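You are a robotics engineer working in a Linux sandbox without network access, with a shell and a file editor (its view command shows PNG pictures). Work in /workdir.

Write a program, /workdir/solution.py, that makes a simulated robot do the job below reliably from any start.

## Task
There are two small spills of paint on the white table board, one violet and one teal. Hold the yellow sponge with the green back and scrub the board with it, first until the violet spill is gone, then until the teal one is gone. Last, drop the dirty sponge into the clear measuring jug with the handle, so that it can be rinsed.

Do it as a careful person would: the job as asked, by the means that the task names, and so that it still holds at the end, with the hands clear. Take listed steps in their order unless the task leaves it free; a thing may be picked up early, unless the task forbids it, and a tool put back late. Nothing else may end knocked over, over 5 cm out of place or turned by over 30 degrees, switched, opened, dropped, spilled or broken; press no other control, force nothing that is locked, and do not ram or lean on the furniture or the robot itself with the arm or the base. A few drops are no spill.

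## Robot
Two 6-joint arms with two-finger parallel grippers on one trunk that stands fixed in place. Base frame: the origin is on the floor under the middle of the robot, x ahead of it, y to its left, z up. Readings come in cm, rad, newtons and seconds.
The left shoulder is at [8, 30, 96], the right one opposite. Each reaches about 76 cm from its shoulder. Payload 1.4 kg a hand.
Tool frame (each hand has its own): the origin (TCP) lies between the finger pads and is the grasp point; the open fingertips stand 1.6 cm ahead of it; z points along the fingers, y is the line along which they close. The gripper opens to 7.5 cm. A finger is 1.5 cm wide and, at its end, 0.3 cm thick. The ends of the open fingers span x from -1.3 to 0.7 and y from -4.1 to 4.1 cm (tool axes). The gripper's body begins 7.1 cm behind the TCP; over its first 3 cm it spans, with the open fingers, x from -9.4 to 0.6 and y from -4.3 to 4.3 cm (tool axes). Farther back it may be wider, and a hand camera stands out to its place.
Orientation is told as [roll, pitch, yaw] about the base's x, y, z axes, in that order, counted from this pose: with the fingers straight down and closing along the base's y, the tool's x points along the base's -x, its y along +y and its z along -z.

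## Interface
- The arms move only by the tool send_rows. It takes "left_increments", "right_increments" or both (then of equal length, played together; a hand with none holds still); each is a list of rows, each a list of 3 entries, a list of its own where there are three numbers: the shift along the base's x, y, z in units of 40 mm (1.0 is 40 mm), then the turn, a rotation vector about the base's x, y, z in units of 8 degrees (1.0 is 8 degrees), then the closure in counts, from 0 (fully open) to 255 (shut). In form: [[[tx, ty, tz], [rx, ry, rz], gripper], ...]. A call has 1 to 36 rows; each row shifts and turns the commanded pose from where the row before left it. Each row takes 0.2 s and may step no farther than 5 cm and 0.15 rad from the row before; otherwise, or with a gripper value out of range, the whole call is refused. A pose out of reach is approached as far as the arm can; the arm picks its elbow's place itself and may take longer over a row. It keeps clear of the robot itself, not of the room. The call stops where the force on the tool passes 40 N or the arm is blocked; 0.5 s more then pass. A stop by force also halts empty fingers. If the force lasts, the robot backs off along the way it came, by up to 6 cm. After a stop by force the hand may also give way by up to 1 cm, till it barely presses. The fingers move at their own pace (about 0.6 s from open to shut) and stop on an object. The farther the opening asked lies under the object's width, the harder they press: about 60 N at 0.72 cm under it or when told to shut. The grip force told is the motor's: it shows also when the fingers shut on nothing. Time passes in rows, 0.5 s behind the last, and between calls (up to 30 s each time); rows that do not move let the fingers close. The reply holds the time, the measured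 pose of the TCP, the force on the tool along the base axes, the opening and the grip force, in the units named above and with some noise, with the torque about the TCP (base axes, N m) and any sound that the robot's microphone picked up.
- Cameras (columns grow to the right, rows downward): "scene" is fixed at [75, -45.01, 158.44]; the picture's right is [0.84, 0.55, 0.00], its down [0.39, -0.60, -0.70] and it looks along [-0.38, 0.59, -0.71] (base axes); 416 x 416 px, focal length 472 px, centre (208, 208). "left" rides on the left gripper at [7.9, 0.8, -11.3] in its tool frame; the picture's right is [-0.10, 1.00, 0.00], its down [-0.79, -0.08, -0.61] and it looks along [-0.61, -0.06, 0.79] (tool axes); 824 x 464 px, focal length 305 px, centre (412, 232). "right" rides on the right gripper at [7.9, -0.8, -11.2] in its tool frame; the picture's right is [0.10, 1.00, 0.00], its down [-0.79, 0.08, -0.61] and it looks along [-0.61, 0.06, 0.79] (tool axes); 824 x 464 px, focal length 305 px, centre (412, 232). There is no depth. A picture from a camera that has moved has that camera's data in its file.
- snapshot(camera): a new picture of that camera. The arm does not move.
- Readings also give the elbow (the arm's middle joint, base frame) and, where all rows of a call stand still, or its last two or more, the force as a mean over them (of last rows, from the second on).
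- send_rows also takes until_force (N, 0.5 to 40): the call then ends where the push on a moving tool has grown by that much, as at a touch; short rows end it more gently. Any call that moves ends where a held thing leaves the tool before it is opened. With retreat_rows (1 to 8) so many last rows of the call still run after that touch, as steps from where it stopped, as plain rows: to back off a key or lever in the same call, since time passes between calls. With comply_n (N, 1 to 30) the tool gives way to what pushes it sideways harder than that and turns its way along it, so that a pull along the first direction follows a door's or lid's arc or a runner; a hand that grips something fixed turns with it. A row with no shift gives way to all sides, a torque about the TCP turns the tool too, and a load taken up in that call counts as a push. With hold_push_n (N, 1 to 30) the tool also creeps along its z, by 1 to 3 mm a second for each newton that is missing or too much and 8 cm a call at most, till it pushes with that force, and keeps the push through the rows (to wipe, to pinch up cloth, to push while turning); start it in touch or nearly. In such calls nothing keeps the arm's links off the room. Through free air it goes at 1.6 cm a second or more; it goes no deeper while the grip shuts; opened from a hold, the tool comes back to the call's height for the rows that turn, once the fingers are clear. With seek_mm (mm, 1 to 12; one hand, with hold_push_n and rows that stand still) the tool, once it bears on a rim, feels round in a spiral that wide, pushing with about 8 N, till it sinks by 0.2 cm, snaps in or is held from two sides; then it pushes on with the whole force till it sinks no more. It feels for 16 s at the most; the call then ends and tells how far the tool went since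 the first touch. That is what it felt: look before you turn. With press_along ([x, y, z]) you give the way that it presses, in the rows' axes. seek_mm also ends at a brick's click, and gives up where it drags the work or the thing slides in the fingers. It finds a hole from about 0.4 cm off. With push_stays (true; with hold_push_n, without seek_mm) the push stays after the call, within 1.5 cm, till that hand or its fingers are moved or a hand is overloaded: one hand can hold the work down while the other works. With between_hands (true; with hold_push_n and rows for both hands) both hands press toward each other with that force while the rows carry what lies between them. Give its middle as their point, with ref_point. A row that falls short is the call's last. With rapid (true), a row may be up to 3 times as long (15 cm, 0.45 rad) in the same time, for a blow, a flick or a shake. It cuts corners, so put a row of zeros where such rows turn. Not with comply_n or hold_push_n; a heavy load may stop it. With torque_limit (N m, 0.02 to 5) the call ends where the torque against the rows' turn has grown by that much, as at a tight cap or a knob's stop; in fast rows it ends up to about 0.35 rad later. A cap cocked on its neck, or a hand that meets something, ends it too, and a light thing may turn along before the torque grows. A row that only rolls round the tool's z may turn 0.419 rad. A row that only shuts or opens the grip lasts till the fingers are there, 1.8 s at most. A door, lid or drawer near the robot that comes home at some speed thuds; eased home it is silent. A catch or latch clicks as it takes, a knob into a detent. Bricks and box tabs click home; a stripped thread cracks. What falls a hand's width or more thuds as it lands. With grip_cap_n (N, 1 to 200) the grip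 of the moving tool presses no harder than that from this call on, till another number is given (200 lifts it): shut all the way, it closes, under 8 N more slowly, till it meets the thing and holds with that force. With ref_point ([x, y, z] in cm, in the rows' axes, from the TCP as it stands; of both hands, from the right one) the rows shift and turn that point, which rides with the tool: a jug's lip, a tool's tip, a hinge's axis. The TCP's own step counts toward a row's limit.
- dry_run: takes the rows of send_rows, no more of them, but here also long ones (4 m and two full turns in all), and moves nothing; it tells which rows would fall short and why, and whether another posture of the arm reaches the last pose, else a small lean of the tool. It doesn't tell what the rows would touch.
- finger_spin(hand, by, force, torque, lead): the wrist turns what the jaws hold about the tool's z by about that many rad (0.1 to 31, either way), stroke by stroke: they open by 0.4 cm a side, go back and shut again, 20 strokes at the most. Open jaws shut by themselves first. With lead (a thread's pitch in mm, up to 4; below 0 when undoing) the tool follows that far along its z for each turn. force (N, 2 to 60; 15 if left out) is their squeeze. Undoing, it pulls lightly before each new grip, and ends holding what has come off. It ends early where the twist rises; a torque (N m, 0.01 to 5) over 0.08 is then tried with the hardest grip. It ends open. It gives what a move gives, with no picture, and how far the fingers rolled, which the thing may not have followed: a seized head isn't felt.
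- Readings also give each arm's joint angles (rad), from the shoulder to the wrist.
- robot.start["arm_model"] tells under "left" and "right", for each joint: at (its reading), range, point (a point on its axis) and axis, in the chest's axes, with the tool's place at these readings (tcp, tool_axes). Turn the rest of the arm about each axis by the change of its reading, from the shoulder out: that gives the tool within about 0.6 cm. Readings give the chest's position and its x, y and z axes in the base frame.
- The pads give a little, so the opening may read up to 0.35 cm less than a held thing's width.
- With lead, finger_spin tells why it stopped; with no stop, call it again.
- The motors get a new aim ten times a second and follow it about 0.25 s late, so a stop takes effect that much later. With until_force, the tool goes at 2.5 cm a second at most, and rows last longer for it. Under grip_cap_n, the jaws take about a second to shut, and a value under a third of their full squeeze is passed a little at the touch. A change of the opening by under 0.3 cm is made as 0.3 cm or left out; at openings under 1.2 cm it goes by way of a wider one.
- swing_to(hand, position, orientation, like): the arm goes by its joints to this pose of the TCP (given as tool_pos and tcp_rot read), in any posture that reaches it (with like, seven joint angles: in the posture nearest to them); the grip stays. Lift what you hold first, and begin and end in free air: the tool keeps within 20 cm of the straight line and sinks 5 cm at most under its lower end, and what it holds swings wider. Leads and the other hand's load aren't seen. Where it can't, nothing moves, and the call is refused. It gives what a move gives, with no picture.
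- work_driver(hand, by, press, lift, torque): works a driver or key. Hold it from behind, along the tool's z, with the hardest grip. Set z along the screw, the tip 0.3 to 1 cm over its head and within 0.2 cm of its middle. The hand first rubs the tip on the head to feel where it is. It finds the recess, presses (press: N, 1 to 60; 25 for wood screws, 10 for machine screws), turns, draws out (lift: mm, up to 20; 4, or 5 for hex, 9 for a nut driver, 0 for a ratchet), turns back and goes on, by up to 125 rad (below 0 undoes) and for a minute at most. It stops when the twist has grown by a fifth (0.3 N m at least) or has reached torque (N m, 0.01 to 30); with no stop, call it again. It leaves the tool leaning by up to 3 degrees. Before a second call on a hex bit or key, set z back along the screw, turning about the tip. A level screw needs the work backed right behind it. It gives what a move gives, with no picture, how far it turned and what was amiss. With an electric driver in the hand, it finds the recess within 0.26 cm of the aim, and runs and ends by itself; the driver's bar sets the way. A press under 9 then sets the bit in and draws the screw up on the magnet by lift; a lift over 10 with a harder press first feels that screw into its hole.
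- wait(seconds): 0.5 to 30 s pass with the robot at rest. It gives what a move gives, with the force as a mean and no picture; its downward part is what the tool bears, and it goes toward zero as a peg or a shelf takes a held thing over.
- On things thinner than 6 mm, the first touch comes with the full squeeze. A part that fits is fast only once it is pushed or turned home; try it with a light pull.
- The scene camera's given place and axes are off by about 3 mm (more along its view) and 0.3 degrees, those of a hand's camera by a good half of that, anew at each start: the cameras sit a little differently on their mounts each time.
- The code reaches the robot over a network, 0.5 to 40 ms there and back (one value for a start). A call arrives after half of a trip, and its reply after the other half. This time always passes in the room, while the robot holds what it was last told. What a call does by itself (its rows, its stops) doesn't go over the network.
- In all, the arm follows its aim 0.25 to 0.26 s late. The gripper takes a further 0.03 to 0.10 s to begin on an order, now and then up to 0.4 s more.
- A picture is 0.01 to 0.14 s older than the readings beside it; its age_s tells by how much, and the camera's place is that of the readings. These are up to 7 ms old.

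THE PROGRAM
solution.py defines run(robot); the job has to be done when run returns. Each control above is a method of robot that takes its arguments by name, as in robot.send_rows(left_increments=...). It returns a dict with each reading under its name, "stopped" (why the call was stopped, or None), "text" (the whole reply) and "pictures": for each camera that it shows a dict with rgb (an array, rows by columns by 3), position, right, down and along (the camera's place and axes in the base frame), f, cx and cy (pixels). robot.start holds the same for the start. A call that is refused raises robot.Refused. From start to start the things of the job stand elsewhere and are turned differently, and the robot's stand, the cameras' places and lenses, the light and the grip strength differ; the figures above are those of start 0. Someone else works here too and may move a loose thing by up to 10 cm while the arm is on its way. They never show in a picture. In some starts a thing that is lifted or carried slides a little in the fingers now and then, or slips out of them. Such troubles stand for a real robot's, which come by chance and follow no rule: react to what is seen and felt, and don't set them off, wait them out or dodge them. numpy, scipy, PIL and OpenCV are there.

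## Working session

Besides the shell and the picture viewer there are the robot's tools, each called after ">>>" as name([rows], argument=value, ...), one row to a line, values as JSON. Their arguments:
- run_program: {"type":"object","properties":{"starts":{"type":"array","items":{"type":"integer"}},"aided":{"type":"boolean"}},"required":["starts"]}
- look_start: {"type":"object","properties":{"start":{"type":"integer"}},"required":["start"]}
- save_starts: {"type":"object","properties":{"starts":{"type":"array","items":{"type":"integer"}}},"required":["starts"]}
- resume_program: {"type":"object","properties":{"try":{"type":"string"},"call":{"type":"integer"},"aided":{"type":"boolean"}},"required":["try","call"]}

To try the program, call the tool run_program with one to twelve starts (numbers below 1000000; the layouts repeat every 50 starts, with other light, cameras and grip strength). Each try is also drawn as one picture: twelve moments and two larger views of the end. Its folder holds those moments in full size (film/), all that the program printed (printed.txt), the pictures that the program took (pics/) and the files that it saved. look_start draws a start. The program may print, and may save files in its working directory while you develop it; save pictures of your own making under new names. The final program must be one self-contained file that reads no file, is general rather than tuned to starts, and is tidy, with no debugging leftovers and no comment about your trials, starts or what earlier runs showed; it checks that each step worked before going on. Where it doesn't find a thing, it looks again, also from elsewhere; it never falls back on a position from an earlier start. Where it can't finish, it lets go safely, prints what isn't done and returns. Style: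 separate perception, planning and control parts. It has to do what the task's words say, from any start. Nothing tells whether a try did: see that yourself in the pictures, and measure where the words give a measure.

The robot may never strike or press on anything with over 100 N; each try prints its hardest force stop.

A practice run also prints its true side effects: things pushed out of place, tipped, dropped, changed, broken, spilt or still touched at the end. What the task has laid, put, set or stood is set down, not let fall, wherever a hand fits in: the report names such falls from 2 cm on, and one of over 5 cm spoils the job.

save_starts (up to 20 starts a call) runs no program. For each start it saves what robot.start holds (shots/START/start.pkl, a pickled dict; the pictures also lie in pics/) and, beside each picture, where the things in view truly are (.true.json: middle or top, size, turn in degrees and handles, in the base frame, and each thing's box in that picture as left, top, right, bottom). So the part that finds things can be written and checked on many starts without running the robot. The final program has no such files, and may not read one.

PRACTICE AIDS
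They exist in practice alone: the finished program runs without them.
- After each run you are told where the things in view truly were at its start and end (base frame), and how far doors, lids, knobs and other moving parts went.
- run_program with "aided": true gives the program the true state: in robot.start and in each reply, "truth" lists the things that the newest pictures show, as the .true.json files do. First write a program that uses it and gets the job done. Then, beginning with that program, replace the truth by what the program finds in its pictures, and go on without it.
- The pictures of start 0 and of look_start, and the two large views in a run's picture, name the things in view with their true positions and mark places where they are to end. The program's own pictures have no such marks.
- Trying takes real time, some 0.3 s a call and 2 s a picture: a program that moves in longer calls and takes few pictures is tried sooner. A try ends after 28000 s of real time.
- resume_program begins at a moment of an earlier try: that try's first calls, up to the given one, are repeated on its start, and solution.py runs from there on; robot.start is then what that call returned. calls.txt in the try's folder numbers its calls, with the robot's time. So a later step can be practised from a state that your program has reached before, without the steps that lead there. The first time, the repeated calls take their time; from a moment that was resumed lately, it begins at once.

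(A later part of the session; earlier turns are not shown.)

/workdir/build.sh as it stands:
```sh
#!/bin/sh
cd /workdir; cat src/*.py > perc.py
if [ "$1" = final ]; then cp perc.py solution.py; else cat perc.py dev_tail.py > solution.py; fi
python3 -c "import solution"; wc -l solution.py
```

```bash
cd /workdir && sed -n 1,330p src/d_control.py
```

```text
# ======================================================================================
# Control
# ======================================================================================

ROW_SHIFT, ROW_TURN, MOST_ROWS = 4.0, deg(8), 36
STILL = (np.zeros(3), np.zeros(3))
MOST_RUBS, MOST_SLIPS, MOST_DRAGS, MOST_ROUNDS, MOST_STEPS_DOWN = 8, 6, 4, 16, 30
LEAST_GRIP = 2.5        # finger force, in N, under which the hand is empty


class Rig:
    """The robot with its latest readings, its two arms and its scene camera."""

    def __init__(self, robot):
        self.robot, self.readings = robot, robot.start
        self.arms = [Arm(self, side) for side in ("right", "left")]
        self.scene_pose = camera_pose(robot.start["pictures"]["scene"])
        # The search begins where the scene camera is aimed, at the height of the robot's chest.
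        along, eye = self.scene_pose[:3, 2:].T
        self.site = (eye + along * (robot.start["chest position"][2] - eye[2]) / along[2])[:2]

    def picture(self, camera):
        return self.robot.snapshot(camera=camera)["pictures"][camera]

    def view(self, picture, frame, viewer=None):
        """A view in which the arms are masked, with room for error except on the one that looks."""
        balls = [arm.balls + [0, 0, 0, 0.2 if arm is viewer else 1.5] for arm in self.arms]
        return View(picture, frame, np.vstack(balls), self.site)

    def look(self):
        return self.view(self.picture("scene"), self.scene_pose)


class Arm:
    """Moves one arm. Its joints are soft, so every move starts from where it measurably is."""

    def __init__(self, rig, side):
        self.rig, self.side = rig, side
        self.kinematics = Kinematics(rig.readings, side)
        self.opening = OPEN
        self.held = None            # the sponge in tool axes
        self.calibrated = False
        self.tried_grasps = []

    @property
    def angles(self):
        return np.array(self.rig.readings[f"{self.side}_joint angles"])[self.kinematics.joints]

    @property
    def pose(self):
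        return self.kinematics.true_pose(self.angles)

    @property
    def balls(self):
        return self.kinematics.balls(self.angles, self.held)

    @property
    def other(self):
        return next(arm for arm in self.rig.arms if arm is not self)

    @property
    def feels_sponge(self):
        return self.held is not None and self.rig.readings[f"{self.side}_finger_force"] >= LEAST_GRIP

    @property
    def fell_short(self):
        return "out of reach" in self.rig.readings["text"]

    def press_at(self, tool):
        """How far the arm has to give way for a push of some 7 N. It is stiffer when it is folded."""
        reach = np.linalg.norm((tool[:3, 3] - self.kinematics.base)[:2])
        return np.clip((reach / 40) ** 2, 0.55, PRESS)

    def view_of(self, picture):
        return self.rig.view(picture, self.pose @ self.kinematics.camera, self)

    def look(self):
        return self.view_of(self.rig.picture(self.side))

    def send(self, steps):
        closure = round(255 * (1 - self.opening / OPEN))
        rows = [[(shift / ROW_SHIFT).tolist(), (spin / ROW_TURN).tolist(), closure]
                for shift, spin in steps]
        for first in range(0, len(rows), MOST_ROWS):
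            reply = self.rig.robot.send_rows(**{f"{self.side}_increments": rows[first:first + MOST_ROWS]})
            self.rig.readings = reply
            if reply["stopped"]:
                kind = Slip if "left the tool" in reply["stopped"] else Setback
                raise kind(f"the {self.side} arm {reply['stopped']}")
            if self.fell_short:
                break

    def trace(self, waypoints, pace):
        """Make the same moves as lead from the first waypoint on, at most pace cm to a row."""
        poses = [self.kinematics.read_pose(self.kinematics.solve(waypoint)) for waypoint in waypoints]
        path = poses[:1]
        for goal in poses[1:]:
            if goal is poses[-1] or not is_near(path[-1], goal, 0.01, 0.001):
                path += interpolate(path[-1], goal, pace, 0.12)
        self.send([step_between(*pair) for pair in zip(path, path[1:])] + [STILL])

    def follow(self, waypoints, pace=3.0):
        self.trace([self.pose] + waypoints, pace)

    def reach(self, goal, pace=1.0, tolerance=0.25):
        """Go straight to the goal and make up for what friction leaves of the way."""
        for _ in range(4):
            if is_near(self.pose, goal, tolerance, tolerance * deg(5)):
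                break
            self.follow([goal], pace)

    def confirm(self, goal, tolerance):
        if not is_near(self.pose, goal, tolerance, tolerance * deg(6)):
            raise Shortfall(f"the {self.side} arm does not get to its pose")

    def pinch(self, held):
        self.held, self.opening = held, pinch_opening(held)
        for _ in range(4):
            with suppress(Slip):
                self.send([STILL] * 4)
                break
        self.steady_grip()

    def steady_grip(self):
        """Ask for the opening that the fingers have, since a correction is taken for a slip."""
        if self.feels_sponge:
            opening = self.rig.readings[f"{self.side}_opening"]
            self.opening = min(opening + 0.08, pinch_opening(self.held) + 0.5)

    def release(self):
        self.held = None
        if self.opening < OPEN:
            self.opening = OPEN
            self.send([STILL] * 5)

    def keeps_push(self, move, *arguments):
        """Make a move that presses on the sponge, and tell whether the push is still on.

        The sponge can give so much that the robot stops as for a slip, and that takes the push off.
        """
        try:
            move(*arguments)
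            return True
        except Slip:
            if not self.feels_sponge:
                raise
            return False
        finally:
            self.steady_grip()

    def touch_down(self, tool, press):
        """Lower the hand to about this pose, until the arm has given way by press cm."""
        self.reach(moved(tool, UP * 4), tolerance=0.5)
        self.confirm(moved(tool, UP * 4), 2.5)
        self.follow([moved(tool, UP * 1.5)], 0.8)
        given = 0.0
        for _ in range(MOST_STEPS_DOWN):
            height = self.pose[2, 3]
            if height < tool[2, 3] - 2.5:
                break
            step = np.clip(press - given + 0.15, 0.25, 0.5)
            kept = self.keeps_push(self.send, [(-step * UP, np.zeros(3))])
            if self.fell_short:
                break
            given = max(given + step - (height - self.pose[2, 3]), 0.0) if kept else 0.0
            if given >= press:
                return
        raise Setback("the hand does not come to bear on the board")

    def wipe(self, path):
        """Go along the path with the push that was built up; after a stop, from where the hand is."""
        start, *path = path
        while path:
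            lap = path[:ROWS_PER_LAP]
            kept = self.keeps_push(self.trace, [start] + lap, 2.5)
            if kept and not self.fell_short:
                start, path = lap[-1], path[len(lap):]
            else:
                reached = np.argmin([np.linalg.norm((tool - self.pose)[:2, 3]) for tool in lap])
                lost = 0.0 if kept else self.press_at(start)
                start = moved(self.pose, UP * (lap[0][2, 3] + lost - self.pose[2, 3]))
                path = path[reached + 1:]


@dataclass
class Chore:
    """The work on one spill."""
    spill: Spill
    settled: bool = False           # the spill's place is known well and is not noted anew
    lookout: tuple = (None, None)   # the arm and the pose from which the place is inspected
    before: list = None             # the views from there before any scrubbing
    rubbed: tuple = ()              # the places that were scrubbed so far
    remains: list = None            # what was left at the last inspection
    clean: bool = False


class Job:
    """The steps of the job, what is known of the table, and how far the work has got."""

    def __init__(self, robot):
        self.rig = Rig(robot)
        self.sponge = self.jug = None
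        self.sponge_home = None     # where the sponge was found first
        self.board = Board(hull_of(round_grid(self.rig.site, SEARCH_RANGE, 6.0)), np.zeros((0, 2)))
        self.jug_lost_at = []       # where the jug stood when it went out of sight under the hand
        self.drags = 0
        self.chores = {}            # by colour
        self.dirty = list(COLOURS)  # the colours whose turn is not over
        self.rinsing = False        # the sponge lies in the jug

    @property
    def spills(self):
        return [chore.spill for chore in self.chores.values()]

    @property
    def low_places(self):
        """Where the spills and the sponge are, as far as they are known."""
        return [thing.centre[:2] for thing in self.spills + [self.sponge] if thing is not None]

    # ---- Moving about ----

    def planner(self, arm):
        return Planner(arm.kinematics, arm.other.balls, self.rig.scene_pose[:3, 3], self.jug, self.board)

    def travel(self, arm, goal, over_jug=False):
        for distance, angle in ((1.5, deg(6)), (4.0, deg(15))):
            if not is_near(arm.pose, goal, distance, angle):
                arm.follow(self.planner(arm).route(arm.pose, goal, arm.held, over_jug))
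        arm.confirm(goal, 4.0)

    def rise(self, arm, height):
        arm.follow([moved(arm.pose, UP * height)], 1.5)

    def get_clear(self, arm):
        """Lift a hand that is down at the board or the jug."""
        tcp = arm.pose[:3, 3]
        at_jug = self.jug is not None and np.linalg.norm(tcp[:2] - self.jug.axis) < JUG_RIM_RADIUS
        if tcp[2] < (RIM_Z if at_jug else BOARD_Z) + HOVER:
            self.rise(arm, HOVER + 1)

    def lookouts(self):
        """Poses for both arms that show the known things above all, and the board round them."""
        points = [on_board(round_grid(self.rig.site, 30.0, 10.0))]
        points += [on_board(round_grid(place, 6.0, 3.0)) for place in self.low_places]
        points += [] if self.jug is None else [self.jug.surface[::10]]
        return list(zip(*(self.planner(arm).lookouts(np.vstack(points)) for arm in self.rig.arms)))

    def park(self, lookout):
        for arm, tool in zip(self.rig.arms, lookout):
            with suppress(Shortfall):
                self.travel(arm, tool)

    # ---- Looking ----

    def sightings(self, arm, view):
        """The bearings of the sponge and the puddles in a hand view, for calibration."""
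        known, seen = [], []
        sponge = self.sponge and track_sponge(view, self.sponge)
        if sponge:
            known, seen = list(self.sponge.corners), list(sponge.corners)
        for colour, chore in self.chores.items():
            again = chore.before is None and chore.spill.whole and find_spill(view, colour)
            if again and again.whole and np.linalg.norm(again.centre - chore.spill.centre) < 12:
                known.append(on_board(chore.spill.centre))
                seen.append(on_board(again.centre))
        if not known:
            return []
        return [Sighting(arm.angles, np.array(known), unit(carry(np.linalg.inv(view.frame), seen)))]

    def centre_search(self):
        """Make the middle of the known things the middle of the search: the others lie near them."""
        places = self.low_places + ([] if self.jug is None else [self.jug.axis])
        if places:
            self.rig.site = (np.min(places, axis=0) + np.max(places, axis=0)) / 2

    def glance(self):
        """Note the things before anything moves, and look once more round those that were found."""
        picture = self.rig.picture("scene")
        for _ in range(2):
            scene = self.rig.view(picture, self.rig.scene_pose)
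            self.note_things(scene)
            self.jug = find_jug([scene])
            self.centre_search()
            for chore in self.chores.values():
                chore.settled = False       # the view is better once the arms are out of the way

    def note_spill(self, view, colour):
        """Note a spill that is new, or whose place is not yet settled by a view of the whole."""
        chore = self.chores.get(colour)
        if chore is None or not chore.settled:
            spill = find_spill(view, colour)
            if spill and (chore is None or spill.whole):
                chore = self.chores.setdefault(colour, Chore(spill))
                chore.spill, chore.settled = spill, spill.whole

    def note_things(self, scene):
        self.sponge = self.sponge or find_sponge(scene)
        for colour in self.dirty:
            self.note_spill(scene, colour)

    def note_glimpses(self, views):
        """Note what only a hand camera sees. From afar, it gives no more than a rough place."""
        for view, colour in product(views, self.dirty):
            spill = colour not in self.chores and find_spill(view, colour)
            if spill:
                self.chores[colour] = Chore(replace(spill, whole=False))
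        if self.sponge is None and self.jug is not None:
            glimpse = next(filter(None, map(find_sponge, views)), None)
            self.sponge = glimpse and self.look_closer(glimpse)

    def sponge_in_jug(self, views):
        self.jug = find_jug(views) or self.jug
        return is_sponge_in_jug(views, self.jug)

    def follow_jug(self, arm, scene):
        """Look for the jug past the working arm, note it if it was moved, and tell if it was seen."""
        seen = find_jug([scene, arm.other.look()], self.jug.axis)
        if seen and np.linalg.norm(seen.axis - self.jug.axis) > 1.2:
            self.jug = seen
        return seen is not None

    def look_closer(self, glimpse):
        """Place a sponge that the scene camera misses: from close by, with the puddles as landmarks."""
        arm = min(self.rig.arms, key=lambda each: np.linalg.norm(each.kinematics.base - glimpse.centre)
                  + 25 * (not each.calibrated))
        sponge = None
        for tool in self.planner(arm).calibration_poses(glimpse):
            with suppress(Shortfall):
                self.travel(arm, tool)
                picture = self.rig.picture(arm.side)
```

```bash
cd /workdir && sed -n 330,640p src/d_control.py
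```

```text
                picture = self.rig.picture(arm.side)
                arm.kinematics.calibrate(self.sightings(arm, arm.view_of(picture)))
                sponge = find_sponge(arm.view_of(picture), 0.85) or sponge
        return sponge

    def survey(self):
        """Find all things, with the arms out of the way; look from elsewhere for what is missing."""
        lookouts, self.sponge = self.lookouts(), None
        for lookout in lookouts:
            self.park(lookout)
            scene = self.rig.look()
            pictures = {arm: self.rig.picture(arm.side) for arm in self.rig.arms}
            views = [arm.view_of(pictures[arm]) for arm in pictures]
            if not self.dirty and self.sponge_in_jug([scene] + views):
                self.rinsing = True
                return
            self.note_things(scene)
            for arm, view in zip(pictures, views):
                arm.kinematics.calibrate(self.sightings(arm, view))
            views = [arm.view_of(pictures[arm]) for arm in pictures]
            jug = find_jug([scene] + views)
            self.jug = jug or self.jug
            self.note_glimpses(views)
            self.centre_search()
            found = {"sponge": self.sponge, "jug": jug}
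            found.update({f"{colour} spill": self.chores.get(colour) for colour in self.dirty})
            missing = [name for name, thing in found.items() if thing is None]
            if not missing:
                if self.sponge_home is None:
                    self.sponge_home = self.sponge.centre[:2]
                self.board = find_board([scene] + views, self.sponge, self.spills)
                self.park(lookouts[0])
                return
        raise Setback("cannot find the " + " and the ".join(missing))

    def calibrate(self, arm):
        """Look at the sponge from several sides, and make sure that it lay still meanwhile."""
        sponge, sightings = self.sponge, []
        for tool in self.planner(arm).calibration_poses(sponge):
            with suppress(Shortfall):
                self.travel(arm, tool)
                sightings += self.sightings(arm, arm.look())
        self.survey()
        if np.linalg.norm(self.sponge.corners[:, None] - sponge.corners, axis=2).min(1).max() > 0.8:
            raise Setback("the sponge was moved")
        if len(sightings) < 3:
            raise Setback("the hand camera does not get a good look at the sponge")
        arm.kinematics.calibrate(sightings)
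        arm.calibrated = True

    # ---- Holding the sponge ----

    def choose(self, planning):
        """The arm whose plan is the cheapest, calibrated if the plan can be used, and that plan."""
        while True:
            plans = {arm: planning(arm, self.sponge) for arm in self.rig.arms}
            arm = min(plans, key=lambda each: plans[each].cost + 2 * (not each.calibrated))
            if arm.calibrated or plans[arm].cost >= BARRED:
                return arm, plans[arm]
            self.calibrate(arm)

    def plan_grasp(self, arm, sponge):
        """The grasp that serves the remaining steps best, the earlier ones above all."""
        planner, costs = self.planner(arm), {}

        def use(held):
            key = np.ptp(held.corners, axis=0).round(1).tobytes()
            if key not in costs:
                steps = [planner.scrub(held, self.chores[colour].spill.centre) for colour in self.dirty]
                steps.append(planner.drop(held))
                costs[key] = sum(min(step.cost, BARRED / 2 / 3 ** k) for k, step in enumerate(steps))
            return costs[key]

        return planner.grasp(sponge, use, arm.tried_grasps)

    def drag_clear(self):
        """Draw the sponge out of a cramped place with the fingertips, towards the spills' middle."""
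        self.drags += 1
        goal = np.mean([spill.centre for spill in self.spills], axis=0)
        arm, plan = self.choose(lambda each, sponge: self.planner(each).drag(sponge, goal))
        if plan.cost >= BARRED:
            raise Setback("no hand can touch the sponge")
        arm.opening = DRAG_OPENING
        self.travel(arm, moved(plan.tool, UP * HOVER))
        arm.touch_down(plan.tool, arm.press_at(plan.tool))
        arm.follow([moved(arm.pose, plan.shift)], 0.8)
        self.rise(arm, HOVER)
        arm.release()

    def pick_up(self, arm, plan):
        if plan.cost >= BARRED:
            raise Setback("no hand can get at the sponge")
        arm.tried_grasps.append(plan.tool)
        sponge = self.close_in(arm, plan)
        arm.pinch(held_in(arm.pose, sponge))

    def close_in(self, arm, plan):
        """Bring the open fingers round the sponge, steering by the hand camera.

        The last height matters too: fingers that grip too deep would scrape on the board.
        """
        grip, sponge = np.linalg.inv(plan.sponge.frame) @ plan.tool, plan.sponge
        self.travel(arm, backed_off(plan.tool, 10))
        self.follow_jug(arm, self.rig.look())
        if self.planner(arm).risk(plan.tool, hand_balls(), -1.0) >= BARRED:
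            raise Setback("the jug was moved into the hand's way")
        for back, tolerance in ((10, 9.0), (6.5, 1.0), (4, 0.3), (1.8, 0.45), (0, 0.7)):
            for _ in range(4):
                arm.reach(backed_off(sponge.frame @ grip, back), tolerance=0.5 if back > 5 else 0.2)
                sponge = track_sponge(arm.look(), sponge, 0.7)
                if sponge is None or not is_near(sponge.frame, plan.sponge.frame, 3.5, deg(18)):
                    raise Setback("the sponge is not where it was")
                to_go = step_between(arm.pose, backed_off(sponge.frame @ grip, back))[0]
                if abs(to_go @ arm.pose[:3, 1]) < tolerance and abs(to_go @ UP) < 0.28 + back:
                    break
            else:
                raise Setback("the fingers do not line up with the sponge")
        return sponge

    def check_hold(self, arm):
        """Make sure that the sponge is well in the hand, and follow it where it has slid a little."""
        view = arm.look()
        seen = arm.feels_sponge and track_sponge(view, arm.held.carried(arm.pose), 0.65)
        if not seen:
            raise Setback("the sponge is not properly in the hand")
        held = held_in(arm.pose, seen, forward=-0.55)       # its pinched waist makes it look farther
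        if not is_near(held.frame, arm.held.frame, 0.7, deg(10)):
            arm.held = held
        if held.centre[2] - held.half[2] > 0.8 or abs(held.centre[0]) > 2.5:
            raise Setback("the sponge has slid too far in the fingers")
        return view

    def put_down(self, arm):
        """Set the sponge on a free place of the board, from where it can be taken up well."""
        planner, balls = self.planner(arm), hand_balls(arm.held)
        cleaned = [chore.spill.centre for chore in self.chores.values() if chore.clean]
        plans = []
        for place, swing in product([self.sponge_home] + cleaned, deg([0, 45, -45, 90, -90])):
            tool = holding_over(arm.held, place, planner.bearing(place) + swing)
            cost = planner.risk(tool, balls, 1.5) + abs(swing) + 0.3 * planner.overhang(tool)
            if cost < BARRED:
                grasps = [self.plan_grasp(each, arm.held.carried(tool)) for each in self.rig.arms]
                cost += min(cheapest(grasps).cost, BARRED) / 2
            plans.append(Plan(cost, tool))
        tool = cheapest(plans).tool
        self.travel(arm, moved(tool, UP * HOVER))
        with suppress(Setback):
            arm.touch_down(tool, 0.6)

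    def let_go(self, arm):
        """Leave the hand open and clear of the board. It opens only once the sponge is set down."""
        for _ in range(3):
            with suppress(Setback, self.rig.robot.Refused):
                if arm.feels_sponge:
                    self.put_down(arm)
                arm.release()
                self.get_clear(arm)
                return

    # ---- Scrubbing ----

    def inspect(self, arm, chore):
        """Views of the spill's place by the hand and the scene camera, always from the same pose."""
        site = chore.spill.centre
        if chore.lookout[0] is not arm:
            ends = [self.sponge_home, self.jug.axis, arm.kinematics.base[:2]]
            ends += [spill.centre for spill in self.spills]
            places = [site + distance * unit(end - site) for end in ends for distance in (12, 16, 20)
                      if distance < np.linalg.norm(end - site) + 3]
            plan = self.planner(arm).inspection(arm.held, site, places)
            if plan.cost >= BARRED:
                raise Setback("this hold gives no look at the paint")
            chore.lookout = (arm, plan.tool)
        self.travel(arm, chore.lookout[1])
        arm.reach(chore.lookout[1], tolerance=0.5)
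        views = [self.check_hold(arm), self.rig.look()]
        self.follow_jug(arm, views[1])
        return views

    def plan_rub(self, arm, place):
        plan = self.planner(arm).scrub(arm.held, place)
        if plan.cost >= BARRED:
            raise Setback("this hold does not reach the paint")
        return plan

    def rub(self, arm, place):
        self.travel(arm, moved(self.plan_rub(arm, place).tool, UP * HOVER))
        self.check_hold(arm)
        self.follow_jug(arm, self.rig.look())
        plan = self.plan_rub(arm, place)
        arm.touch_down(plan.tool, arm.press_at(plan.tool))
        arm.wipe(spiral(plan))
        self.rise(arm, HOVER + PRESS)

    def scrub(self, arm, colour):
        """Scrub the spill, then whatever is left of it, until the board is clean there."""
        chore = self.chores[colour]
        if chore.before is None:
            before = self.inspect(arm, chore)
            for view in reversed(before):
                self.note_spill(view, colour)
            chore.before, chore.settled = before, True
        while not chore.clean and len(chore.rubbed) < MOST_RUBS:
            place = (chore.remains or [chore.spill])[0].centre
            if chore.remains and self.planner(arm).scrub(arm.held, place).cost >= BARRED:
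                place = chore.spill.centre
            self.rub(arm, place)
            chore.rubbed += (place,)
            after = self.inspect(arm, chore)
            marks, in_sight = find_remains(chore.before, after, chore.spill, colour, self.jug)
            # A speck that stays as it is under the sponge is an old stain of the board.
            chore.remains = [mark for mark in marks if mark.radius > 0.6 or all(
                np.linalg.norm(mark.centre - earlier) > 1.0 for earlier in chore.rubbed[1:])]
            chore.clean = not chore.remains and in_sight > 0.8
            if not chore.clean and len(chore.rubbed) % 3 == 0:
                raise Setback("this hold does not get the paint off")
        self.dirty.remove(colour)

    # ---- Dropping the sponge ----

    def check_jug(self, arm):
        """Make sure of the jug's place. If it was lost and found again there, the arm just hides it."""
        hidden = any(np.linalg.norm(place - self.jug.axis) < 1.2 for place in self.jug_lost_at)
        if not self.follow_jug(arm, self.rig.look()) and not hidden:
            self.jug_lost_at.append(self.jug.axis)
            raise Setback("the jug is not seen where it was")

    def drop(self, arm):
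        """Hold the sponge into the jug's mouth, wherever the jug stands by then, and let go."""
        for _ in range(6):
            held, jug, plan = arm.held, self.jug, self.planner(arm).drop(arm.held)
            if plan.cost >= BARRED:
                raise Setback("this hold does not reach the jug")
            high = backed_off(moved(plan.tool, UP * 10), 4)
            self.travel(arm, high, over_jug=True)
            for tool in (high, moved(plan.tool, UP * 4), plan.tool):
                arm.reach(tool, tolerance=1.5 if tool is high else 0.35)
                if tool is not plan.tool:
                    self.check_hold(arm)
                self.check_jug(arm)
                if arm.held is not held or self.jug is not jug:
                    break
            else:
                arm.confirm(plan.tool, 1.2)
                arm.release()
                arm.follow([moved(plan.tool, UP * 4), high], 1.5)
                return
        raise Setback("the sponge and the jug do not line up")

    # ---- The whole job ----

    def use_sponge(self, arm):
        """Scrub and drop. After a slip the work goes on if the hold is still seen to be good."""
        for _ in range(MOST_SLIPS):
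            with suppress(Slip):
                self.get_clear(arm)
                self.check_hold(arm)
                while self.dirty:
                    self.scrub(arm, self.dirty[0])
                self.drop(arm)
                return
        raise Setback("the sponge keeps slipping")

    def advance(self):
        self.survey()
        if self.rinsing:
            return
        arm, plan = self.choose(self.plan_grasp)
        if self.planner(arm).is_cramped(plan) and self.drags < MOST_DRAGS:
            self.drag_clear()
        else:
            self.pick_up(arm, plan)
            self.use_sponge(arm)

    def do(self):
        self.glance()
        for arm in self.rig.arms:
            with suppress(Setback):
                self.rise(arm, 11.0)
        for _ in range(MOST_ROUNDS):
            try:
                self.advance()
            except (Setback, self.rig.robot.Refused) as trouble:
                print(f"Setback: {trouble}")
                for arm in self.rig.arms:
                    self.let_go(arm)
            if self.rinsing:
                return
        with suppress(Setback, self.rig.robot.Refused):
            self.park(self.lookouts()[0])


def run(robot):
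    job = Job(robot)
    job.do()
    undone = [f"the {colour} spill is not seen to be gone" for colour in COLOURS
              if colour not in job.chores or not job.chores[colour].clean]
    undone += ["the sponge is not seen in the jug"] * (not job.rinsing)
    if undone:
        print("Not done: " + "; ".join(undone) + ".")
    else:
        print("Both spills are gone and the sponge is in the jug.")
```

```bash
cd /workdir && cp -r src tmp/src_044 && ./build.sh final && tail -12 solution.py && grep -c DEV solution.py; ls runs | sed 's/.*start//' | sort -n | uniq | tr '\n' ' '
```

```text
1690 solution.py


def run(robot):
    job = Job(robot)
    job.do()
    undone = [f"the {colour} spill is not seen to be gone" for colour in COLOURS
              if colour not in job.chores or not job.chores[colour].clean]
    undone += ["the sponge is not seen in the jug"] * (not job.rinsing)
    if undone:
        print("Not done: " + "; ".join(undone) + ".")
    else:
        print("Both spills are gone and the sponge is in the jug.")
0
0 2 4 6 7 9 14 16 18 19 20 21 22 23 24 25 26 27 28 29 30 31 32 33 34 35 36 37 38 39 40 41 42 43 44 45 46 47 48 49 51 52 53 55 58 59 60 61 62 63 65 67 77 90 100 101 102 104 105 106 107 110 113 114 116 119 127 137 140 152 154 159 163 164 168 177 227 277 300 302 303 305 306 308 309 312 313 314 318 319 401 404 407 410 411 415 416 417 502 503 506 509 512 514 518 519 600 604 606 609 613 618 620 622 624 625 627 631 713 720 721 722 723 725 726 727 728 729 730 804 809 816 827 904 909 913 916 920 922 925 927 51001 62303 73405 84508 95610 106711 117812 128914 140015 151117 162219 173323 204020 215125 226227 237304 248409 259535 270640 281722 292821 303926 315029 326177 400227 400527 400627 400727 411009 422021 433018 444040 455025 466006 500003 500009 500018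 500020 500040 
```

>>> run_program(starts=[400627,326177,612327,623477,634501,645612,656723,667834,678945,689056,690167,701278])

```text
start 400627: the program ran to its end; ended at 222 s after 142 calls; force stops 0; side effects: none; picture: runs/044_start400627/film.png
truly, at the start (base frame, cm): sponge middle [24.2, -38.4, 77.6]; measuring jug middle [47.9, -16.3, 83.2], turned -22.0 degrees; spirit level middle [43.5, -56.0, 78.6], turned -90.0 degrees; paint tray middle [67.5, 30.0, 81.1], turned to 0.0 degrees (shut 0.0, open 360.0); turntable middle [67.2, 29.9, 77.9], turned -90.0 degrees; dial middle [68.0, -43.0, 80.8], turned to 0.0 degrees (shut 0.0, open 355.0); cream grip mat middle [69.8, 27.0, 76.2], turned -80.0 degrees; wet bloom painting middle [72.2, 27.7, 83.6], turned -115.0 degrees; timer middle [68.0, -43.0, 77.7], turned -90.0 degrees; flat brush middle [54.0, -63.0, 76.8], turned -90.0 degrees; magenta-tipped stir stick middle [56.5, 63.5, 76.1], turned -4.0 degrees; paper towel middle [77.7, -19.6, 76.0], its own corners [[62.7, -6.7, 76.1], [64.9, -34.6, 76.0], [92.7, -32.4, 76.0], [90.5, -4.6, 76.1]], 100% lying open; violet-tipped stir stick middle [57.0, 66.5, 76.1], turned 2.0 degrees; gas knob of the torch middle [80.6, -42.0, 89.0], turned to 0.0 degrees (shut 0.0, open 90.0); black-tipped stir stick middle [56.0, 69.7, 76.1], turned -1.0 degrees
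truly, at the end (base frame, cm): sponge middle [46.0, -15.7, 81.1]; measuring jug middle [47.9, -16.3, 83.2], turned -22.0 degrees; spirit level middle [43.5, -56.0, 78.6], turned -90.0 degrees; flat brush middle [54.0, -63.0, 76.8], turned -90.0 degrees
truly, parts that move: paint tray turns from 0 (shut) to 360 (open) degrees: 0 at the start, 0 to 0 on the way, 0 at the end; dial turns from 0 (shut) to 355 (open) degrees: 0 at the start, 0 to 0 on the way, 0 at the end; gas knob of the torch turns from 0 (shut) to 90 (open) degrees: 0 at the start, 0 to 0 on the way, 0 at the end; medium pump slides from 0 (shut) to 13 (open) mm: -0 at the start, -0 to -0 on the way, -0 at the end
Both spills are gone and the sponge is in the jug.

start 326177: the program ran to its end; ended at 192 s after 122 calls; force stops 0; side effects: none; picture: runs/044_start326177/film.png
truly, at the start (base frame, cm): sponge middle [24.2, -38.4, 77.6]; measuring jug middle [47.9, -16.3, 83.2], turned -22.0 degrees; spirit level middle [43.5, -56.0, 78.6], turned -90.0 degrees; paint tray middle [67.5, 30.0, 81.1], turned to 0.0 degrees (shut 0.0, open 360.0); turntable middle [67.2, 29.9, 77.9], turned -90.0 degrees; dial middle [68.0, -43.0, 80.8], turned to 0.0 degrees (shut 0.0, open 355.0); cream grip mat middle [69.8, 27.0, 76.2], turned -80.0 degrees; wet bloom painting middle [72.2, 27.7, 83.6], turned -115.0 degrees; timer middle [68.0, -43.0, 77.7], turned -90.0 degrees; flat brush middle [54.0, -63.0, 76.8], turned -90.0 degrees; magenta-tipped stir stick middle [56.5, 63.5, 76.1], turned -4.0 degrees; paper towel middle [77.7, -19.6, 76.0], its own corners [[62.7, -6.7, 76.1], [64.9, -34.6, 76.0], [92.7, -32.4, 76.0], [90.5, -4.6, 76.1]], 100% lying open; violet-tipped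 stir stick middle [57.0, 66.5, 76.1], turned 2.0 degrees; gas knob of the torch middle [80.6, -42.0, 89.0], turned to 0.0 degrees (shut 0.0, open 90.0); black-tipped stir stick middle [56.0, 69.7, 76.1], turned -1.0 degrees
truly, at the end (base frame, cm): sponge middle [46.5, -16.3, 81.1]; measuring jug middle [47.9, -16.3, 83.2], turned -22.0 degrees; spirit level middle [43.5, -56.0, 78.6], turned -90.0 degrees; flat brush middle [54.0, -63.0, 76.8], turned -90.0 degrees
truly, parts that move: paint tray turns from 0 (shut) to 360 (open) degrees: 0 at the start, 0 to 0 on the way, 0 at the end; dial turns from 0 (shut) to 355 (open) degrees: 0 at the start, 0 to 0 on the way, 0 at the end; gas knob of the torch turns from 0 (shut) to 90 (open) degrees: 0 at the start, 0 to 0 on the way, 0 at the end; medium pump slides from 0 (shut) to 13 (open) mm: -0 at the start, -0 to -0 on the way, -0 at the end
Both spills are gone and the sponge is in the jug.

start 612327: the program ran to its end; ended at 220 s after 141 calls; force stops 0; side effects: none; picture: runs/044_start612327/film.png
truly, at the start (base frame, cm): sponge middle [24.2, -38.4, 77.6]; measuring jug middle [47.9, -16.3, 83.2], turned -22.0 degrees; spirit level middle [43.5, -56.0, 78.6], turned -90.0 degrees; paint tray middle [67.5, 30.0, 81.1], turned to 0.0 degrees (shut 0.0, open 360.0); turntable middle [67.2, 29.9, 77.9], turned -90.0 degrees; dial middle [68.0, -43.0, 80.8], turned to 0.0 degrees (shut 0.0, open 355.0); cream grip mat middle [69.8, 27.0, 76.2], turned -80.0 degrees; wet bloom painting middle [72.2, 27.7, 83.6], turned -115.0 degrees; timer middle [68.0, -43.0, 77.7], turned -90.0 degrees; flat brush middle [54.0, -63.0, 76.8], turned -90.0 degrees; magenta-tipped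 stir stick middle [56.5, 63.5, 76.1], turned -4.0 degrees; paper towel middle [77.7, -19.6, 76.0], its own corners [[62.7, -6.7, 76.1], [64.9, -34.6, 76.0], [92.7, -32.4, 76.0], [90.5, -4.6, 76.1]], 100% lying open; violet-tipped stir stick middle [57.0, 66.5, 76.1], turned 2.0 degrees; gas knob of the torch middle [80.6, -42.0, 89.0], turned to 0.0 degrees (shut 0.0, open 90.0); black-tipped stir stick middle [56.0, 69.7, 76.1], turned -1.0 degrees
truly, at the end (base frame, cm): sponge middle [45.8, -16.1, 81.1]; measuring jug middle [47.9, -16.3, 83.2], turned -22.0 degrees; spirit level middle [43.5, -56.0, 78.6], turned -90.0 degrees; flat brush middle [54.0, -63.0, 76.8], turned -90.0 degrees
truly, parts that move: paint tray turns from 0 (shut) to 360 (open) degrees: 0 at the start, 0 to 0 on the way, 0 at the end; dial turns from 0 (shut) to 355 (open) degrees: 0 at the start, 0 to 0 on the way, 0 at the end; gas knob of the torch turns from 0 (shut) to 90 (open) degrees: 0 at the start, 0 to 0 on the way, 0 at the end; blower switch slides from 0 (shut) to 14 (open) mm: 0 at the start, 0 to 0 on the way, 0 at the end; medium pump slides from 0 (shut) to 13 (open) mm: -0 at the start, -0 to -0 on the way, -0 at the end
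Both spills are gone and the sponge is in the jug.

start 623477: the program ran to its end; ended at 193 s after 120 calls; force stops 0; side effects: none; picture: runs/044_start623477/film.png
truly, at the start (base frame, cm): sponge middle [24.2, -38.4, 77.6]; measuring jug middle [47.9, -16.3, 83.2], turned -22.0 degrees; spirit level middle [43.5, -56.0, 78.6], turned -90.0 degrees; paint tray middle [67.5, 30.0, 81.1], turned to 0.0 degrees (shut 0.0, open 360.0); turntable middle [67.2, 29.9, 77.9], turned -90.0 degrees; dial middle [68.0, -43.0, 80.8], turned to 0.0 degrees (shut 0.0, open 355.0); cream grip mat middle [69.8, 27.0, 76.2], turned -80.0 degrees; wet bloom painting middle [72.2, 27.7, 83.6], turned -115.0 degrees; timer middle [68.0, -43.0, 77.7], turned -90.0 degrees; flat brush middle [54.0, -63.0, 76.8], turned -90.0 degrees; magenta-tipped stir stick middle [56.5, 63.5, 76.1], turned -4.0 degrees; paper towel middle [77.7, -19.6, 76.0], its own corners [[62.7, -6.7, 76.1], [64.9, -34.6, 76.0], [92.7, -32.4, 76.0], [90.5, -4.6, 76.1]], 100% lying open; violet-tipped stir stick middle [57.0, 66.5, 76.1], turned 2.0 degrees; black-tipped stir stick middle [56.0, 69.7, 76.1], turned -1.0 degrees
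truly, at the end (base frame, cm): sponge middle [47.4, -16.2, 81.1]; measuring jug middle [47.9, -16.3, 83.2], turned -22.0 degrees; spirit level middle [43.5, -56.0, 78.6], turned -90.0 degrees
truly, parts that move: paint tray turns from 0 (shut) to 360 (open) degrees: 0 at the start, 0 to 0 on the way, 0 at the end; dial turns from 0 (shut) to 355 (open) degrees: 0 at the start, 0 to 0 on the way, 0 at the end; medium pump slides from 0 (shut) to 13 (open) mm: -0 at the start, -0 to -0 on the way, -0 at the end; gas knob of the torch turns from 0 (shut) to 90 (open) degrees: 0 at the start, 0 to 0 on the way, 0 at the end
Both spills are gone and the sponge is in the jug.

start 634501: the program ran to its end; ended at 253 s after 160 calls; force stops 0; side effects: none; picture: runs/044_start634501/film.png
truly, at the start (base frame, cm): sponge middle [50.3, -13.9, 77.6]; measuring jug middle [58.0, 9.7, 83.2], turned -44.0 degrees; wet bloom painting middle [35.0, 60.0, 83.6], turned -70.0 degrees; paint tray middle [30.0, 58.4, 81.1], turned to 0.0 degrees (shut 0.0, open 360.0); cream grip mat middle [33.8, 57.9, 76.2], turned -35.0 degrees; paper towel middle [72.3, 30.5, 76.0], its own corners [[52.6, 29.0, 76.1], [73.9, 10.8, 76.0], [92.0, 32.1, 76.0], [70.8, 50.2, 76.1]], 100% lying open; spirit level middle [73.9, -19.4, 78.6], turned -45.0 degrees
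truly, at the end (base frame, cm): sponge middle [57.1, 10.8, 80.9]; measuring jug middle [58.0, 9.7, 83.2], turned -44.0 degrees
truly, parts that move: paint tray turns from 0 (shut) to 360 (open) degrees: 0 at the start, 0 to 0 on the way, 0 at the end; dial turns from 0 (shut) to 355 (open) degrees: 0 at the start, 0 to 0 on the way, 0 at the end; medium pump slides from 0 (shut) to 13 (open) mm: -0 at the start, -0 to -0 on the way, -0 at the end; gas knob of the torch turns from 0 (shut) to 90 (open) degrees: 0 at the start, 0 to 0 on the way, 0 at the end; igniter of the torch slides from 0 (shut) to 4 (open) mm: -0 at the start, -0 to -0 on the way, -0 at the end; spray cleaner trigger turns from 0 (shut) to 20 (open) degrees: -0 at the start, -0 to -0 on the way, -0 at the end
Both spills are gone and the sponge is in the jug.

start 645612: the program ran to its end; ended at 202 s after 132 calls; force stops 0; side effects: none; picture: runs/044_start645612/film.png
truly, at the start (base frame, cm): sponge middle [37.5, -3.5, 77.6]; measuring jug middle [53.6, 24.1, 83.2], turned 48.0 degrees; paper towel middle [72.3, 44.7, 76.0], its own corners [[52.6, 43.1, 76.1], [73.9, 25.0, 76.0], [92.0, 46.2, 76.0], [70.8, 64.3, 76.1]], 100% lying open; spirit level middle [73.9, -5.3, 78.6], turned -45.0 degrees; dial middle [82.0, 21.2, 80.8], turned to 0.0 degrees (shut 0.0, open 355.0); cream grip mat middle [33.8, 72.0, 76.2], turned -35.0 degrees; paint tray middle [30.0, 72.5, 81.1], turned to 0.0 degrees (shut 0.0, open 360.0); timer middle [82.0, 21.2, 77.7], turned -45.0 degrees; wet bloom painting middle [35.0, 74.1, 83.6], turned -70.0 degrees
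truly, at the end (base frame, cm): sponge middle [53.1, 23.4, 81.1]; measuring jug middle [53.6, 24.1, 83.2], turned 49.0 degrees; wet bloom painting middle [35.0, 74.1, 83.6], turned -70.0 degrees; paint tray middle [30.0, 72.5, 81.1], turned to 0.0 degrees (shut 0.0, open 360.0); cream grip mat middle [33.8, 72.0, 76.2], turned -35.0 degrees
truly, parts that move: dial turns from 0 (shut) to 355 (open) degrees: 0 at the start, 0 to 0 on the way, 0 at the end; paint tray turns from 0 (shut) to 360 (open) degrees: 0 at the start, 0 to 0 on the way, 0 at the end; blower switch slides from 0 (shut) to 14 (open) mm: 0 at the start, 0 to 0 on the way, 0 at the end; medium pump slides from 0 (shut) to 13 (open) mm: -0 at the start, -0 to -0 on the way, -0 at the end; gas knob of the torch turns from 0 (shut) to 90 (open) degrees: 0 at the start, 0 to 0 on the way, 0 at the end; igniter of the torch slides from 0 (shut) to 4 (open) mm: -0 at the start, -0 to -0 on the way, -0 at the end
Both spills are gone and the sponge is in the jug.

start 656723: the program ran to its end; ended at 252 s after 171 calls; force stops 0; side effects: none; picture: runs/044_start656723/film.png
truly, at the start (base frame, cm): sponge middle [41.7, -7.6, 77.6]; measuring jug middle [55.7, 18.0, 83.2], turned -141.0 degrees; paper towel middle [68.8, 41.1, 76.0], its own corners [[49.1, 39.6, 76.1], [70.3, 21.4, 76.0], [88.4, 42.7, 76.0], [67.2, 60.8, 76.1]], 100% lying open; spirit level middle [70.4, -8.8, 78.6], turned -45.0 degrees; cream grip mat middle [30.3, 68.5, 76.2], turned -35.0 degrees; wet bloom painting middle [31.5, 70.6, 83.6], turned -70.0 degrees; paint tray middle [26.5, 69.0, 81.1], turned to 0.0 degrees (shut 0.0, open 360.0); dial middle [78.5, 17.7, 80.8], turned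 to 0.0 degrees (shut 0.0, open 355.0); timer middle [78.5, 17.7, 77.7], turned -45.0 degrees
truly, at the end (base frame, cm): sponge middle [56.3, 19.4, 81.1]; measuring jug middle [55.7, 18.0, 83.2], turned -141.0 degrees; wet bloom painting middle [31.5, 70.6, 83.6], turned -70.0 degrees; paint tray middle [26.5, 69.0, 81.1], turned to 0.0 degrees (shut 0.0, open 360.0); cream grip mat middle [30.3, 68.5, 76.2], turned -35.0 degrees
truly, parts that move: paint tray turns from 0 (shut) to 360 (open) degrees: 0 at the start, 0 to 0 on the way, 0 at the end; dial turns from 0 (shut) to 355 (open) degrees: 0 at the start, 0 to 0 on the way, 0 at the end; medium pump slides from 0 (shut) to 13 (open) mm: -0 at the start, -0 to -0 on the way, -0 at the end; gas knob of the torch turns from 0 (shut) to 90 (open) degrees: 0 at the start, 0 to 0 on the way, 0 at the end; igniter of the torch slides from 0 (shut) to 4 (open) mm: -0 at the start, -0 to -0 on the way, -0 at the end; spray cleaner trigger turns from 0 (shut) to 20 (open) degrees: -0 at the start, -0 to -0 on the way, -0 at the end
Setback: the sponge has slid too far in the fingers
Both spills are gone and the sponge is in the jug.

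start 667834: the program ran to its end; ended at 194 s after 128 calls; force stops 0; side effects: none; picture: runs/044_start667834/film.png
truly, at the start (base frame, cm): sponge middle [46.5, -7.8, 77.6]; measuring jug middle [52.4, 18.9, 83.2], turned 114.0 degrees; paper towel middle [72.3, 37.6, 76.0], its own corners [[52.6, 36.0, 76.1], [73.9, 17.9, 76.0], [92.0, 39.1, 76.0], [70.8, 57.2, 76.1]], 100% lying open; paint tray middle [30.0, 65.5, 81.1], turned to 0.0 degrees (shut 0.0, open 360.0); cream grip mat middle [33.8, 65.0, 76.2], turned -35.0 degrees; spirit level middle [73.9, -12.4, 78.6], turned -45.0 degrees
truly, at the end (base frame, cm): sponge middle [51.4, 16.8, 81.1]; measuring jug middle [52.4, 18.9, 83.2], turned 115.0 degrees; wet bloom painting middle [35.0, 67.0, 83.6], turned -70.0 degrees; paint tray middle [30.0, 65.5, 81.1], turned to 0.0 degrees (shut 0.0, open 360.0); turntable middle [29.9, 65.1, 77.9], turned -45.0 degrees; cream grip mat middle [33.8, 65.0, 76.2], turned -35.0 degrees
truly, parts that move: paint tray turns from 0 (shut) to 360 (open) degrees: 0 at the start, 0 to 0 on the way, 0 at the end; dial turns from 0 (shut) to 355 (open) degrees: 0 at the start, 0 to 0 on the way, 0 at the end; medium pump slides from 0 (shut) to 13 (open) mm: -0 at the start, -0 to -0 on the way, -0 at the end; gas knob of the torch turns from 0 (shut) to 90 (open) degrees: 0 at the start, 0 to 0 on the way, 0 at the end; igniter of the torch slides from 0 (shut) to 4 (open) mm: -0 at the start, -0 to -0 on the way, -0 at the end
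Both spills are gone and the sponge is in the jug.

start 678945: the program ran to its end; ended at 205 s after 132 calls; force stops 0; side effects: none; picture: runs/044_start678945/film.png
truly, at the start (base frame, cm): sponge middle [32.2, -1.2, 77.6]; measuring jug middle [60.8, 10.4, 83.2], turned 18.0 degrees; spirit level middle [53.5, -21.0, 78.6], turned -90.0 degrees; cup of varnish middle [52.0, -48.0, 79.6], turned -90.0 degrees; flat brush middle [64.0, -28.0, 76.8], turned -90.0 degrees; jug of pouring medium middle [72.0, -46.0, 83.3], turned -90.0 degrees; blower switch middle [82.0, -26.9, 81.4], slid to 0.0 (shut 0.0, open 1.4); paint blower middle [80.5, -24.1, 78.5], turned -62.0 degrees; dial middle [78.0, -8.0, 80.8], turned to 0.0 degrees (shut 0.0, open 355.0)
truly, at the end (base frame, cm): sponge middle [59.6, 10.1, 80.9]; measuring jug middle [60.8, 10.4, 83.2], turned 18.0 degrees; cup of varnish middle [52.0, -48.0, 79.6], turned -90.0 degrees; spirit level middle [53.5, -21.0, 78.6], turned -90.0 degrees; medium pump middle [70.1, -46.0, 93.9], slid to -0.0 (shut 0.0, open 1.3)
truly, parts that move: blower switch slides from 0 (shut) to 14 (open) mm: 0 at the start, 0 to 0 on the way, 0 at the end; dial turns from 0 (shut) to 355 (open) degrees: 0 at the start, 0 to 0 on the way, 0 at the end; medium pump slides from 0 (shut) to 13 (open) mm: -0 at the start, -0 to -0 on the way, -0 at the end; gas knob of the torch turns from 0 (shut) to 90 (open) degrees: 0 at the start, 0 to 0 on the way, 0 at the end
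Both spills are gone and the sponge is in the jug.

start 689056: the program ran to its end; ended at 197 s after 136 calls; force stops 0; side effects: none; picture: runs/044_start689056/film.png
truly, at the start (base frame, cm): sponge middle [49.4, -11.5, 77.6]; measuring jug middle [53.3, 13.1, 83.2], turned 38.0 degrees; paper towel middle [68.8, 34.0, 76.0], its own corners [[49.1, 32.5, 76.1], [70.3, 14.4, 76.0], [88.4, 35.6, 76.0], [67.2, 53.7, 76.1]], 100% lying open; spirit level middle [70.4, -15.9, 78.6], turned -45.0 degrees; cream grip mat middle [30.3, 61.4, 76.2], turned -35.0 degrees; paint tray middle [26.5, 61.9, 81.1], turned to 0.0 degrees (shut 0.0, open 360.0); dial middle [78.5, 10.6, 80.8], turned to 0.0 degrees (shut 0.0, open 355.0); timer middle [78.5, 10.6, 77.7], turned -45.0 degrees
truly, at the end (base frame, cm): sponge middle [52.5, 12.3, 80.9]; measuring jug middle [53.4, 13.1, 83.2], turned 38.0 degrees; wet bloom painting middle [31.5, 63.5, 83.6], turned -70.0 degrees; paint tray middle [26.5, 61.9, 81.1], turned to 0.0 degrees (shut 0.0, open 360.0); cream grip mat middle [30.3, 61.4, 76.2], turned -35.0 degrees
truly, parts that move: paint tray turns from 0 (shut) to 360 (open) degrees: 0 at the start, 0 to 0 on the way, 0 at the end; dial turns from 0 (shut) to 355 (open) degrees: 0 at the start, 0 to 0 on the way, 0 at the end; medium pump slides from 0 (shut) to 13 (open) mm: -0 at the start, -0 to -0 on the way, -0 at the end; gas knob of the torch turns from 0 (shut) to 90 (open) degrees: 0 at the start, 0 to 0 on the way, 0 at the end; igniter of the torch slides from 0 (shut) to 4 (open) mm: -0 at the start, -0 to -0 on the way, -0 at the end; spray cleaner trigger turns from 0 (shut) to 20 (open) degrees: -0 at the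 start, -0 to -0 on the way, -0 at the end
Both spills are gone and the sponge is in the jug.

start 690167: the program ran to its end; ended at 200 s after 133 calls; force stops 0; side effects: none; picture: runs/044_start690167/film.png
truly, at the start (base frame, cm): sponge middle [47.5, -16.5, 77.6]; measuring jug middle [58.3, 19.1, 83.2], turned 138.0 degrees; paint tray middle [33.6, 61.9, 81.1], turned to 0.0 degrees (shut 0.0, open 360.0); wet bloom painting middle [38.5, 63.5, 83.6], turned -70.0 degrees; cream grip mat middle [37.3, 61.4, 76.2], turned -35.0 degrees; paper towel middle [75.8, 34.0, 76.0], its own corners [[56.2, 32.5, 76.1], [77.4, 14.4, 76.0], [95.5, 35.6, 76.0], [74.3, 53.7, 76.1]], 100% lying open; spirit level middle [77.4, -15.9, 78.6], turned -45.0 degrees
truly, at the end (base frame, cm): sponge middle [60.1, 18.7, 81.1]; measuring jug middle [58.3, 19.1, 83.2], turned 138.0 degrees; paint tray middle [33.6, 61.9, 81.1], turned to 0.0 degrees (shut 0.0, open 360.0); wet bloom painting middle [38.5, 63.5, 83.6], turned -70.0 degrees; turntable middle [33.4, 61.6, 77.9], turned -45.0 degrees; cream grip mat middle [37.3, 61.4, 76.2], turned -35.0 degrees
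truly, parts that move: paint tray turns from 0 (shut) to 360 (open) degrees: 0 at the start, 0 to 0 on the way, 0 at the end; dial turns from 0 (shut) to 355 (open) degrees: 0 at the start, 0 to 0 on the way, 0 at the end; medium pump slides from 0 (shut) to 13 (open) mm: -0 at the start, -0 to -0 on the way, -0 at the end; gas knob of the torch turns from 0 (shut) to 90 (open) degrees: 0 at the start, 0 to 0 on the way, 0 at the end; igniter of the torch slides from 0 (shut) to 4 (open) mm: -0 at the start, -0 to -0 on the way, -0 at the end; spray cleaner trigger turns from 0 (shut) to 20 (open) degrees: -0 at the start, -0 to -0 on the way, -0 at the end
Both spills are gone and the sponge is in the jug.

start 701278: the program ran to its end; ended at 204 s after 133 calls; force stops 0; side effects: none; picture: runs/044_start701278/film.png
truly, at the start (base frame, cm): sponge middle [49.1, -14.0, 77.6]; measuring jug middle [56.7, 24.2, 83.2], turned -20.0 degrees; paper towel middle [75.8, 41.1, 76.0], its own corners [[56.2, 39.6, 76.1], [77.4, 21.4, 76.0], [95.5, 42.7, 76.0], [74.3, 60.8, 76.1]], 100% lying open; paint tray middle [33.6, 69.0, 81.1], turned to 0.0 degrees (shut 0.0, open 360.0); cream grip mat middle [37.3, 68.5, 76.2], turned -35.0 degrees; spirit level middle [77.4, -8.8, 78.6], turned -45.0 degrees
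truly, at the end (base frame, cm): sponge middle [55.1, 24.2, 81.1]; measuring jug middle [56.7, 24.2, 83.2], turned -20.0 degrees; paint tray middle [33.6, 69.0, 81.1], turned to 0.0 degrees (shut 0.0, open 360.0); wet bloom painting middle [38.5, 70.6, 83.6], turned -70.0 degrees; turntable middle [33.4, 68.7, 77.9], turned -45.0 degrees; cream grip mat middle [37.3, 68.5, 76.2], turned -35.0 degrees
truly, parts that move: paint tray turns from 0 (shut) to 360 (open) degrees: 0 at the start, 0 to 0 on the way, 0 at the end; dial turns from 0 (shut) to 355 (open) degrees: 0 at the start, 0 to 0 on the way, 0 at the end; medium pump slides from 0 (shut) to 13 (open) mm: -0 at the start, -0 to -0 on the way, -0 at the end; gas knob of the torch turns from 0 (shut) to 90 (open) degrees: 0 at the start, 0 to 0 on the way, 0 at the end; igniter of the torch slides from 0 (shut) to 4 (open) mm: -0 at the start, -0 to -0 on the way, -0 at the end
Both spills are gone and the sponge is in the jug.
```

```bash
cd /workdir && cp solution.py tmp/final_044.py && python3 chk.py 044_start400627 044_start326177 044_start612327 044_start623477 044_start634501 044_start645612 && cp tmp/m.png tmp/m_a.png && python3 chk.py 044_start656723 044_start667834 044_start678945 044_start689056 044_start690167 044_start701278 && cp tmp/m.png tmp/m_b.png; cat chk.py
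```

```text
# chk.py run... : first and last scene picture, and amplified darkening in the scene, right and left pictures
import sys
from devlib import *
rows=[]
for run in sys.argv[1:]:
    f=picfiles(run); L=lambda p: cv2.imread(p+'.png')
    sc=[p for p in f if p.endswith('scene')]; a,b=L(sc[1]),L(sc[-1]); 
    fa,fb=[np.log(cv2.GaussianBlur(x.astype(np.float32)+4,(0,0),0.8)) for x in(a,b)]
    d=fb-fa; d-=np.median(d.reshape(-1,3),0)
    row=np.hstack([a,b,np.clip(170+d*600,0,255).astype(np.uint8)]); cv2.putText(row,run[4:],(5,20),0,0.7,(0,0,255),2); rows.append(row)
if len(rows)%2: rows.append(rows[0]*0)
im=np.vstack([np.hstack(rows[i:i+2]) for i in range(0,len(rows),2)])
cv2.imwrite('tmp/m.png',cv2.resize(im,None,fx=.75,fy=.75,interpolation=cv2.INTER_AREA))
```

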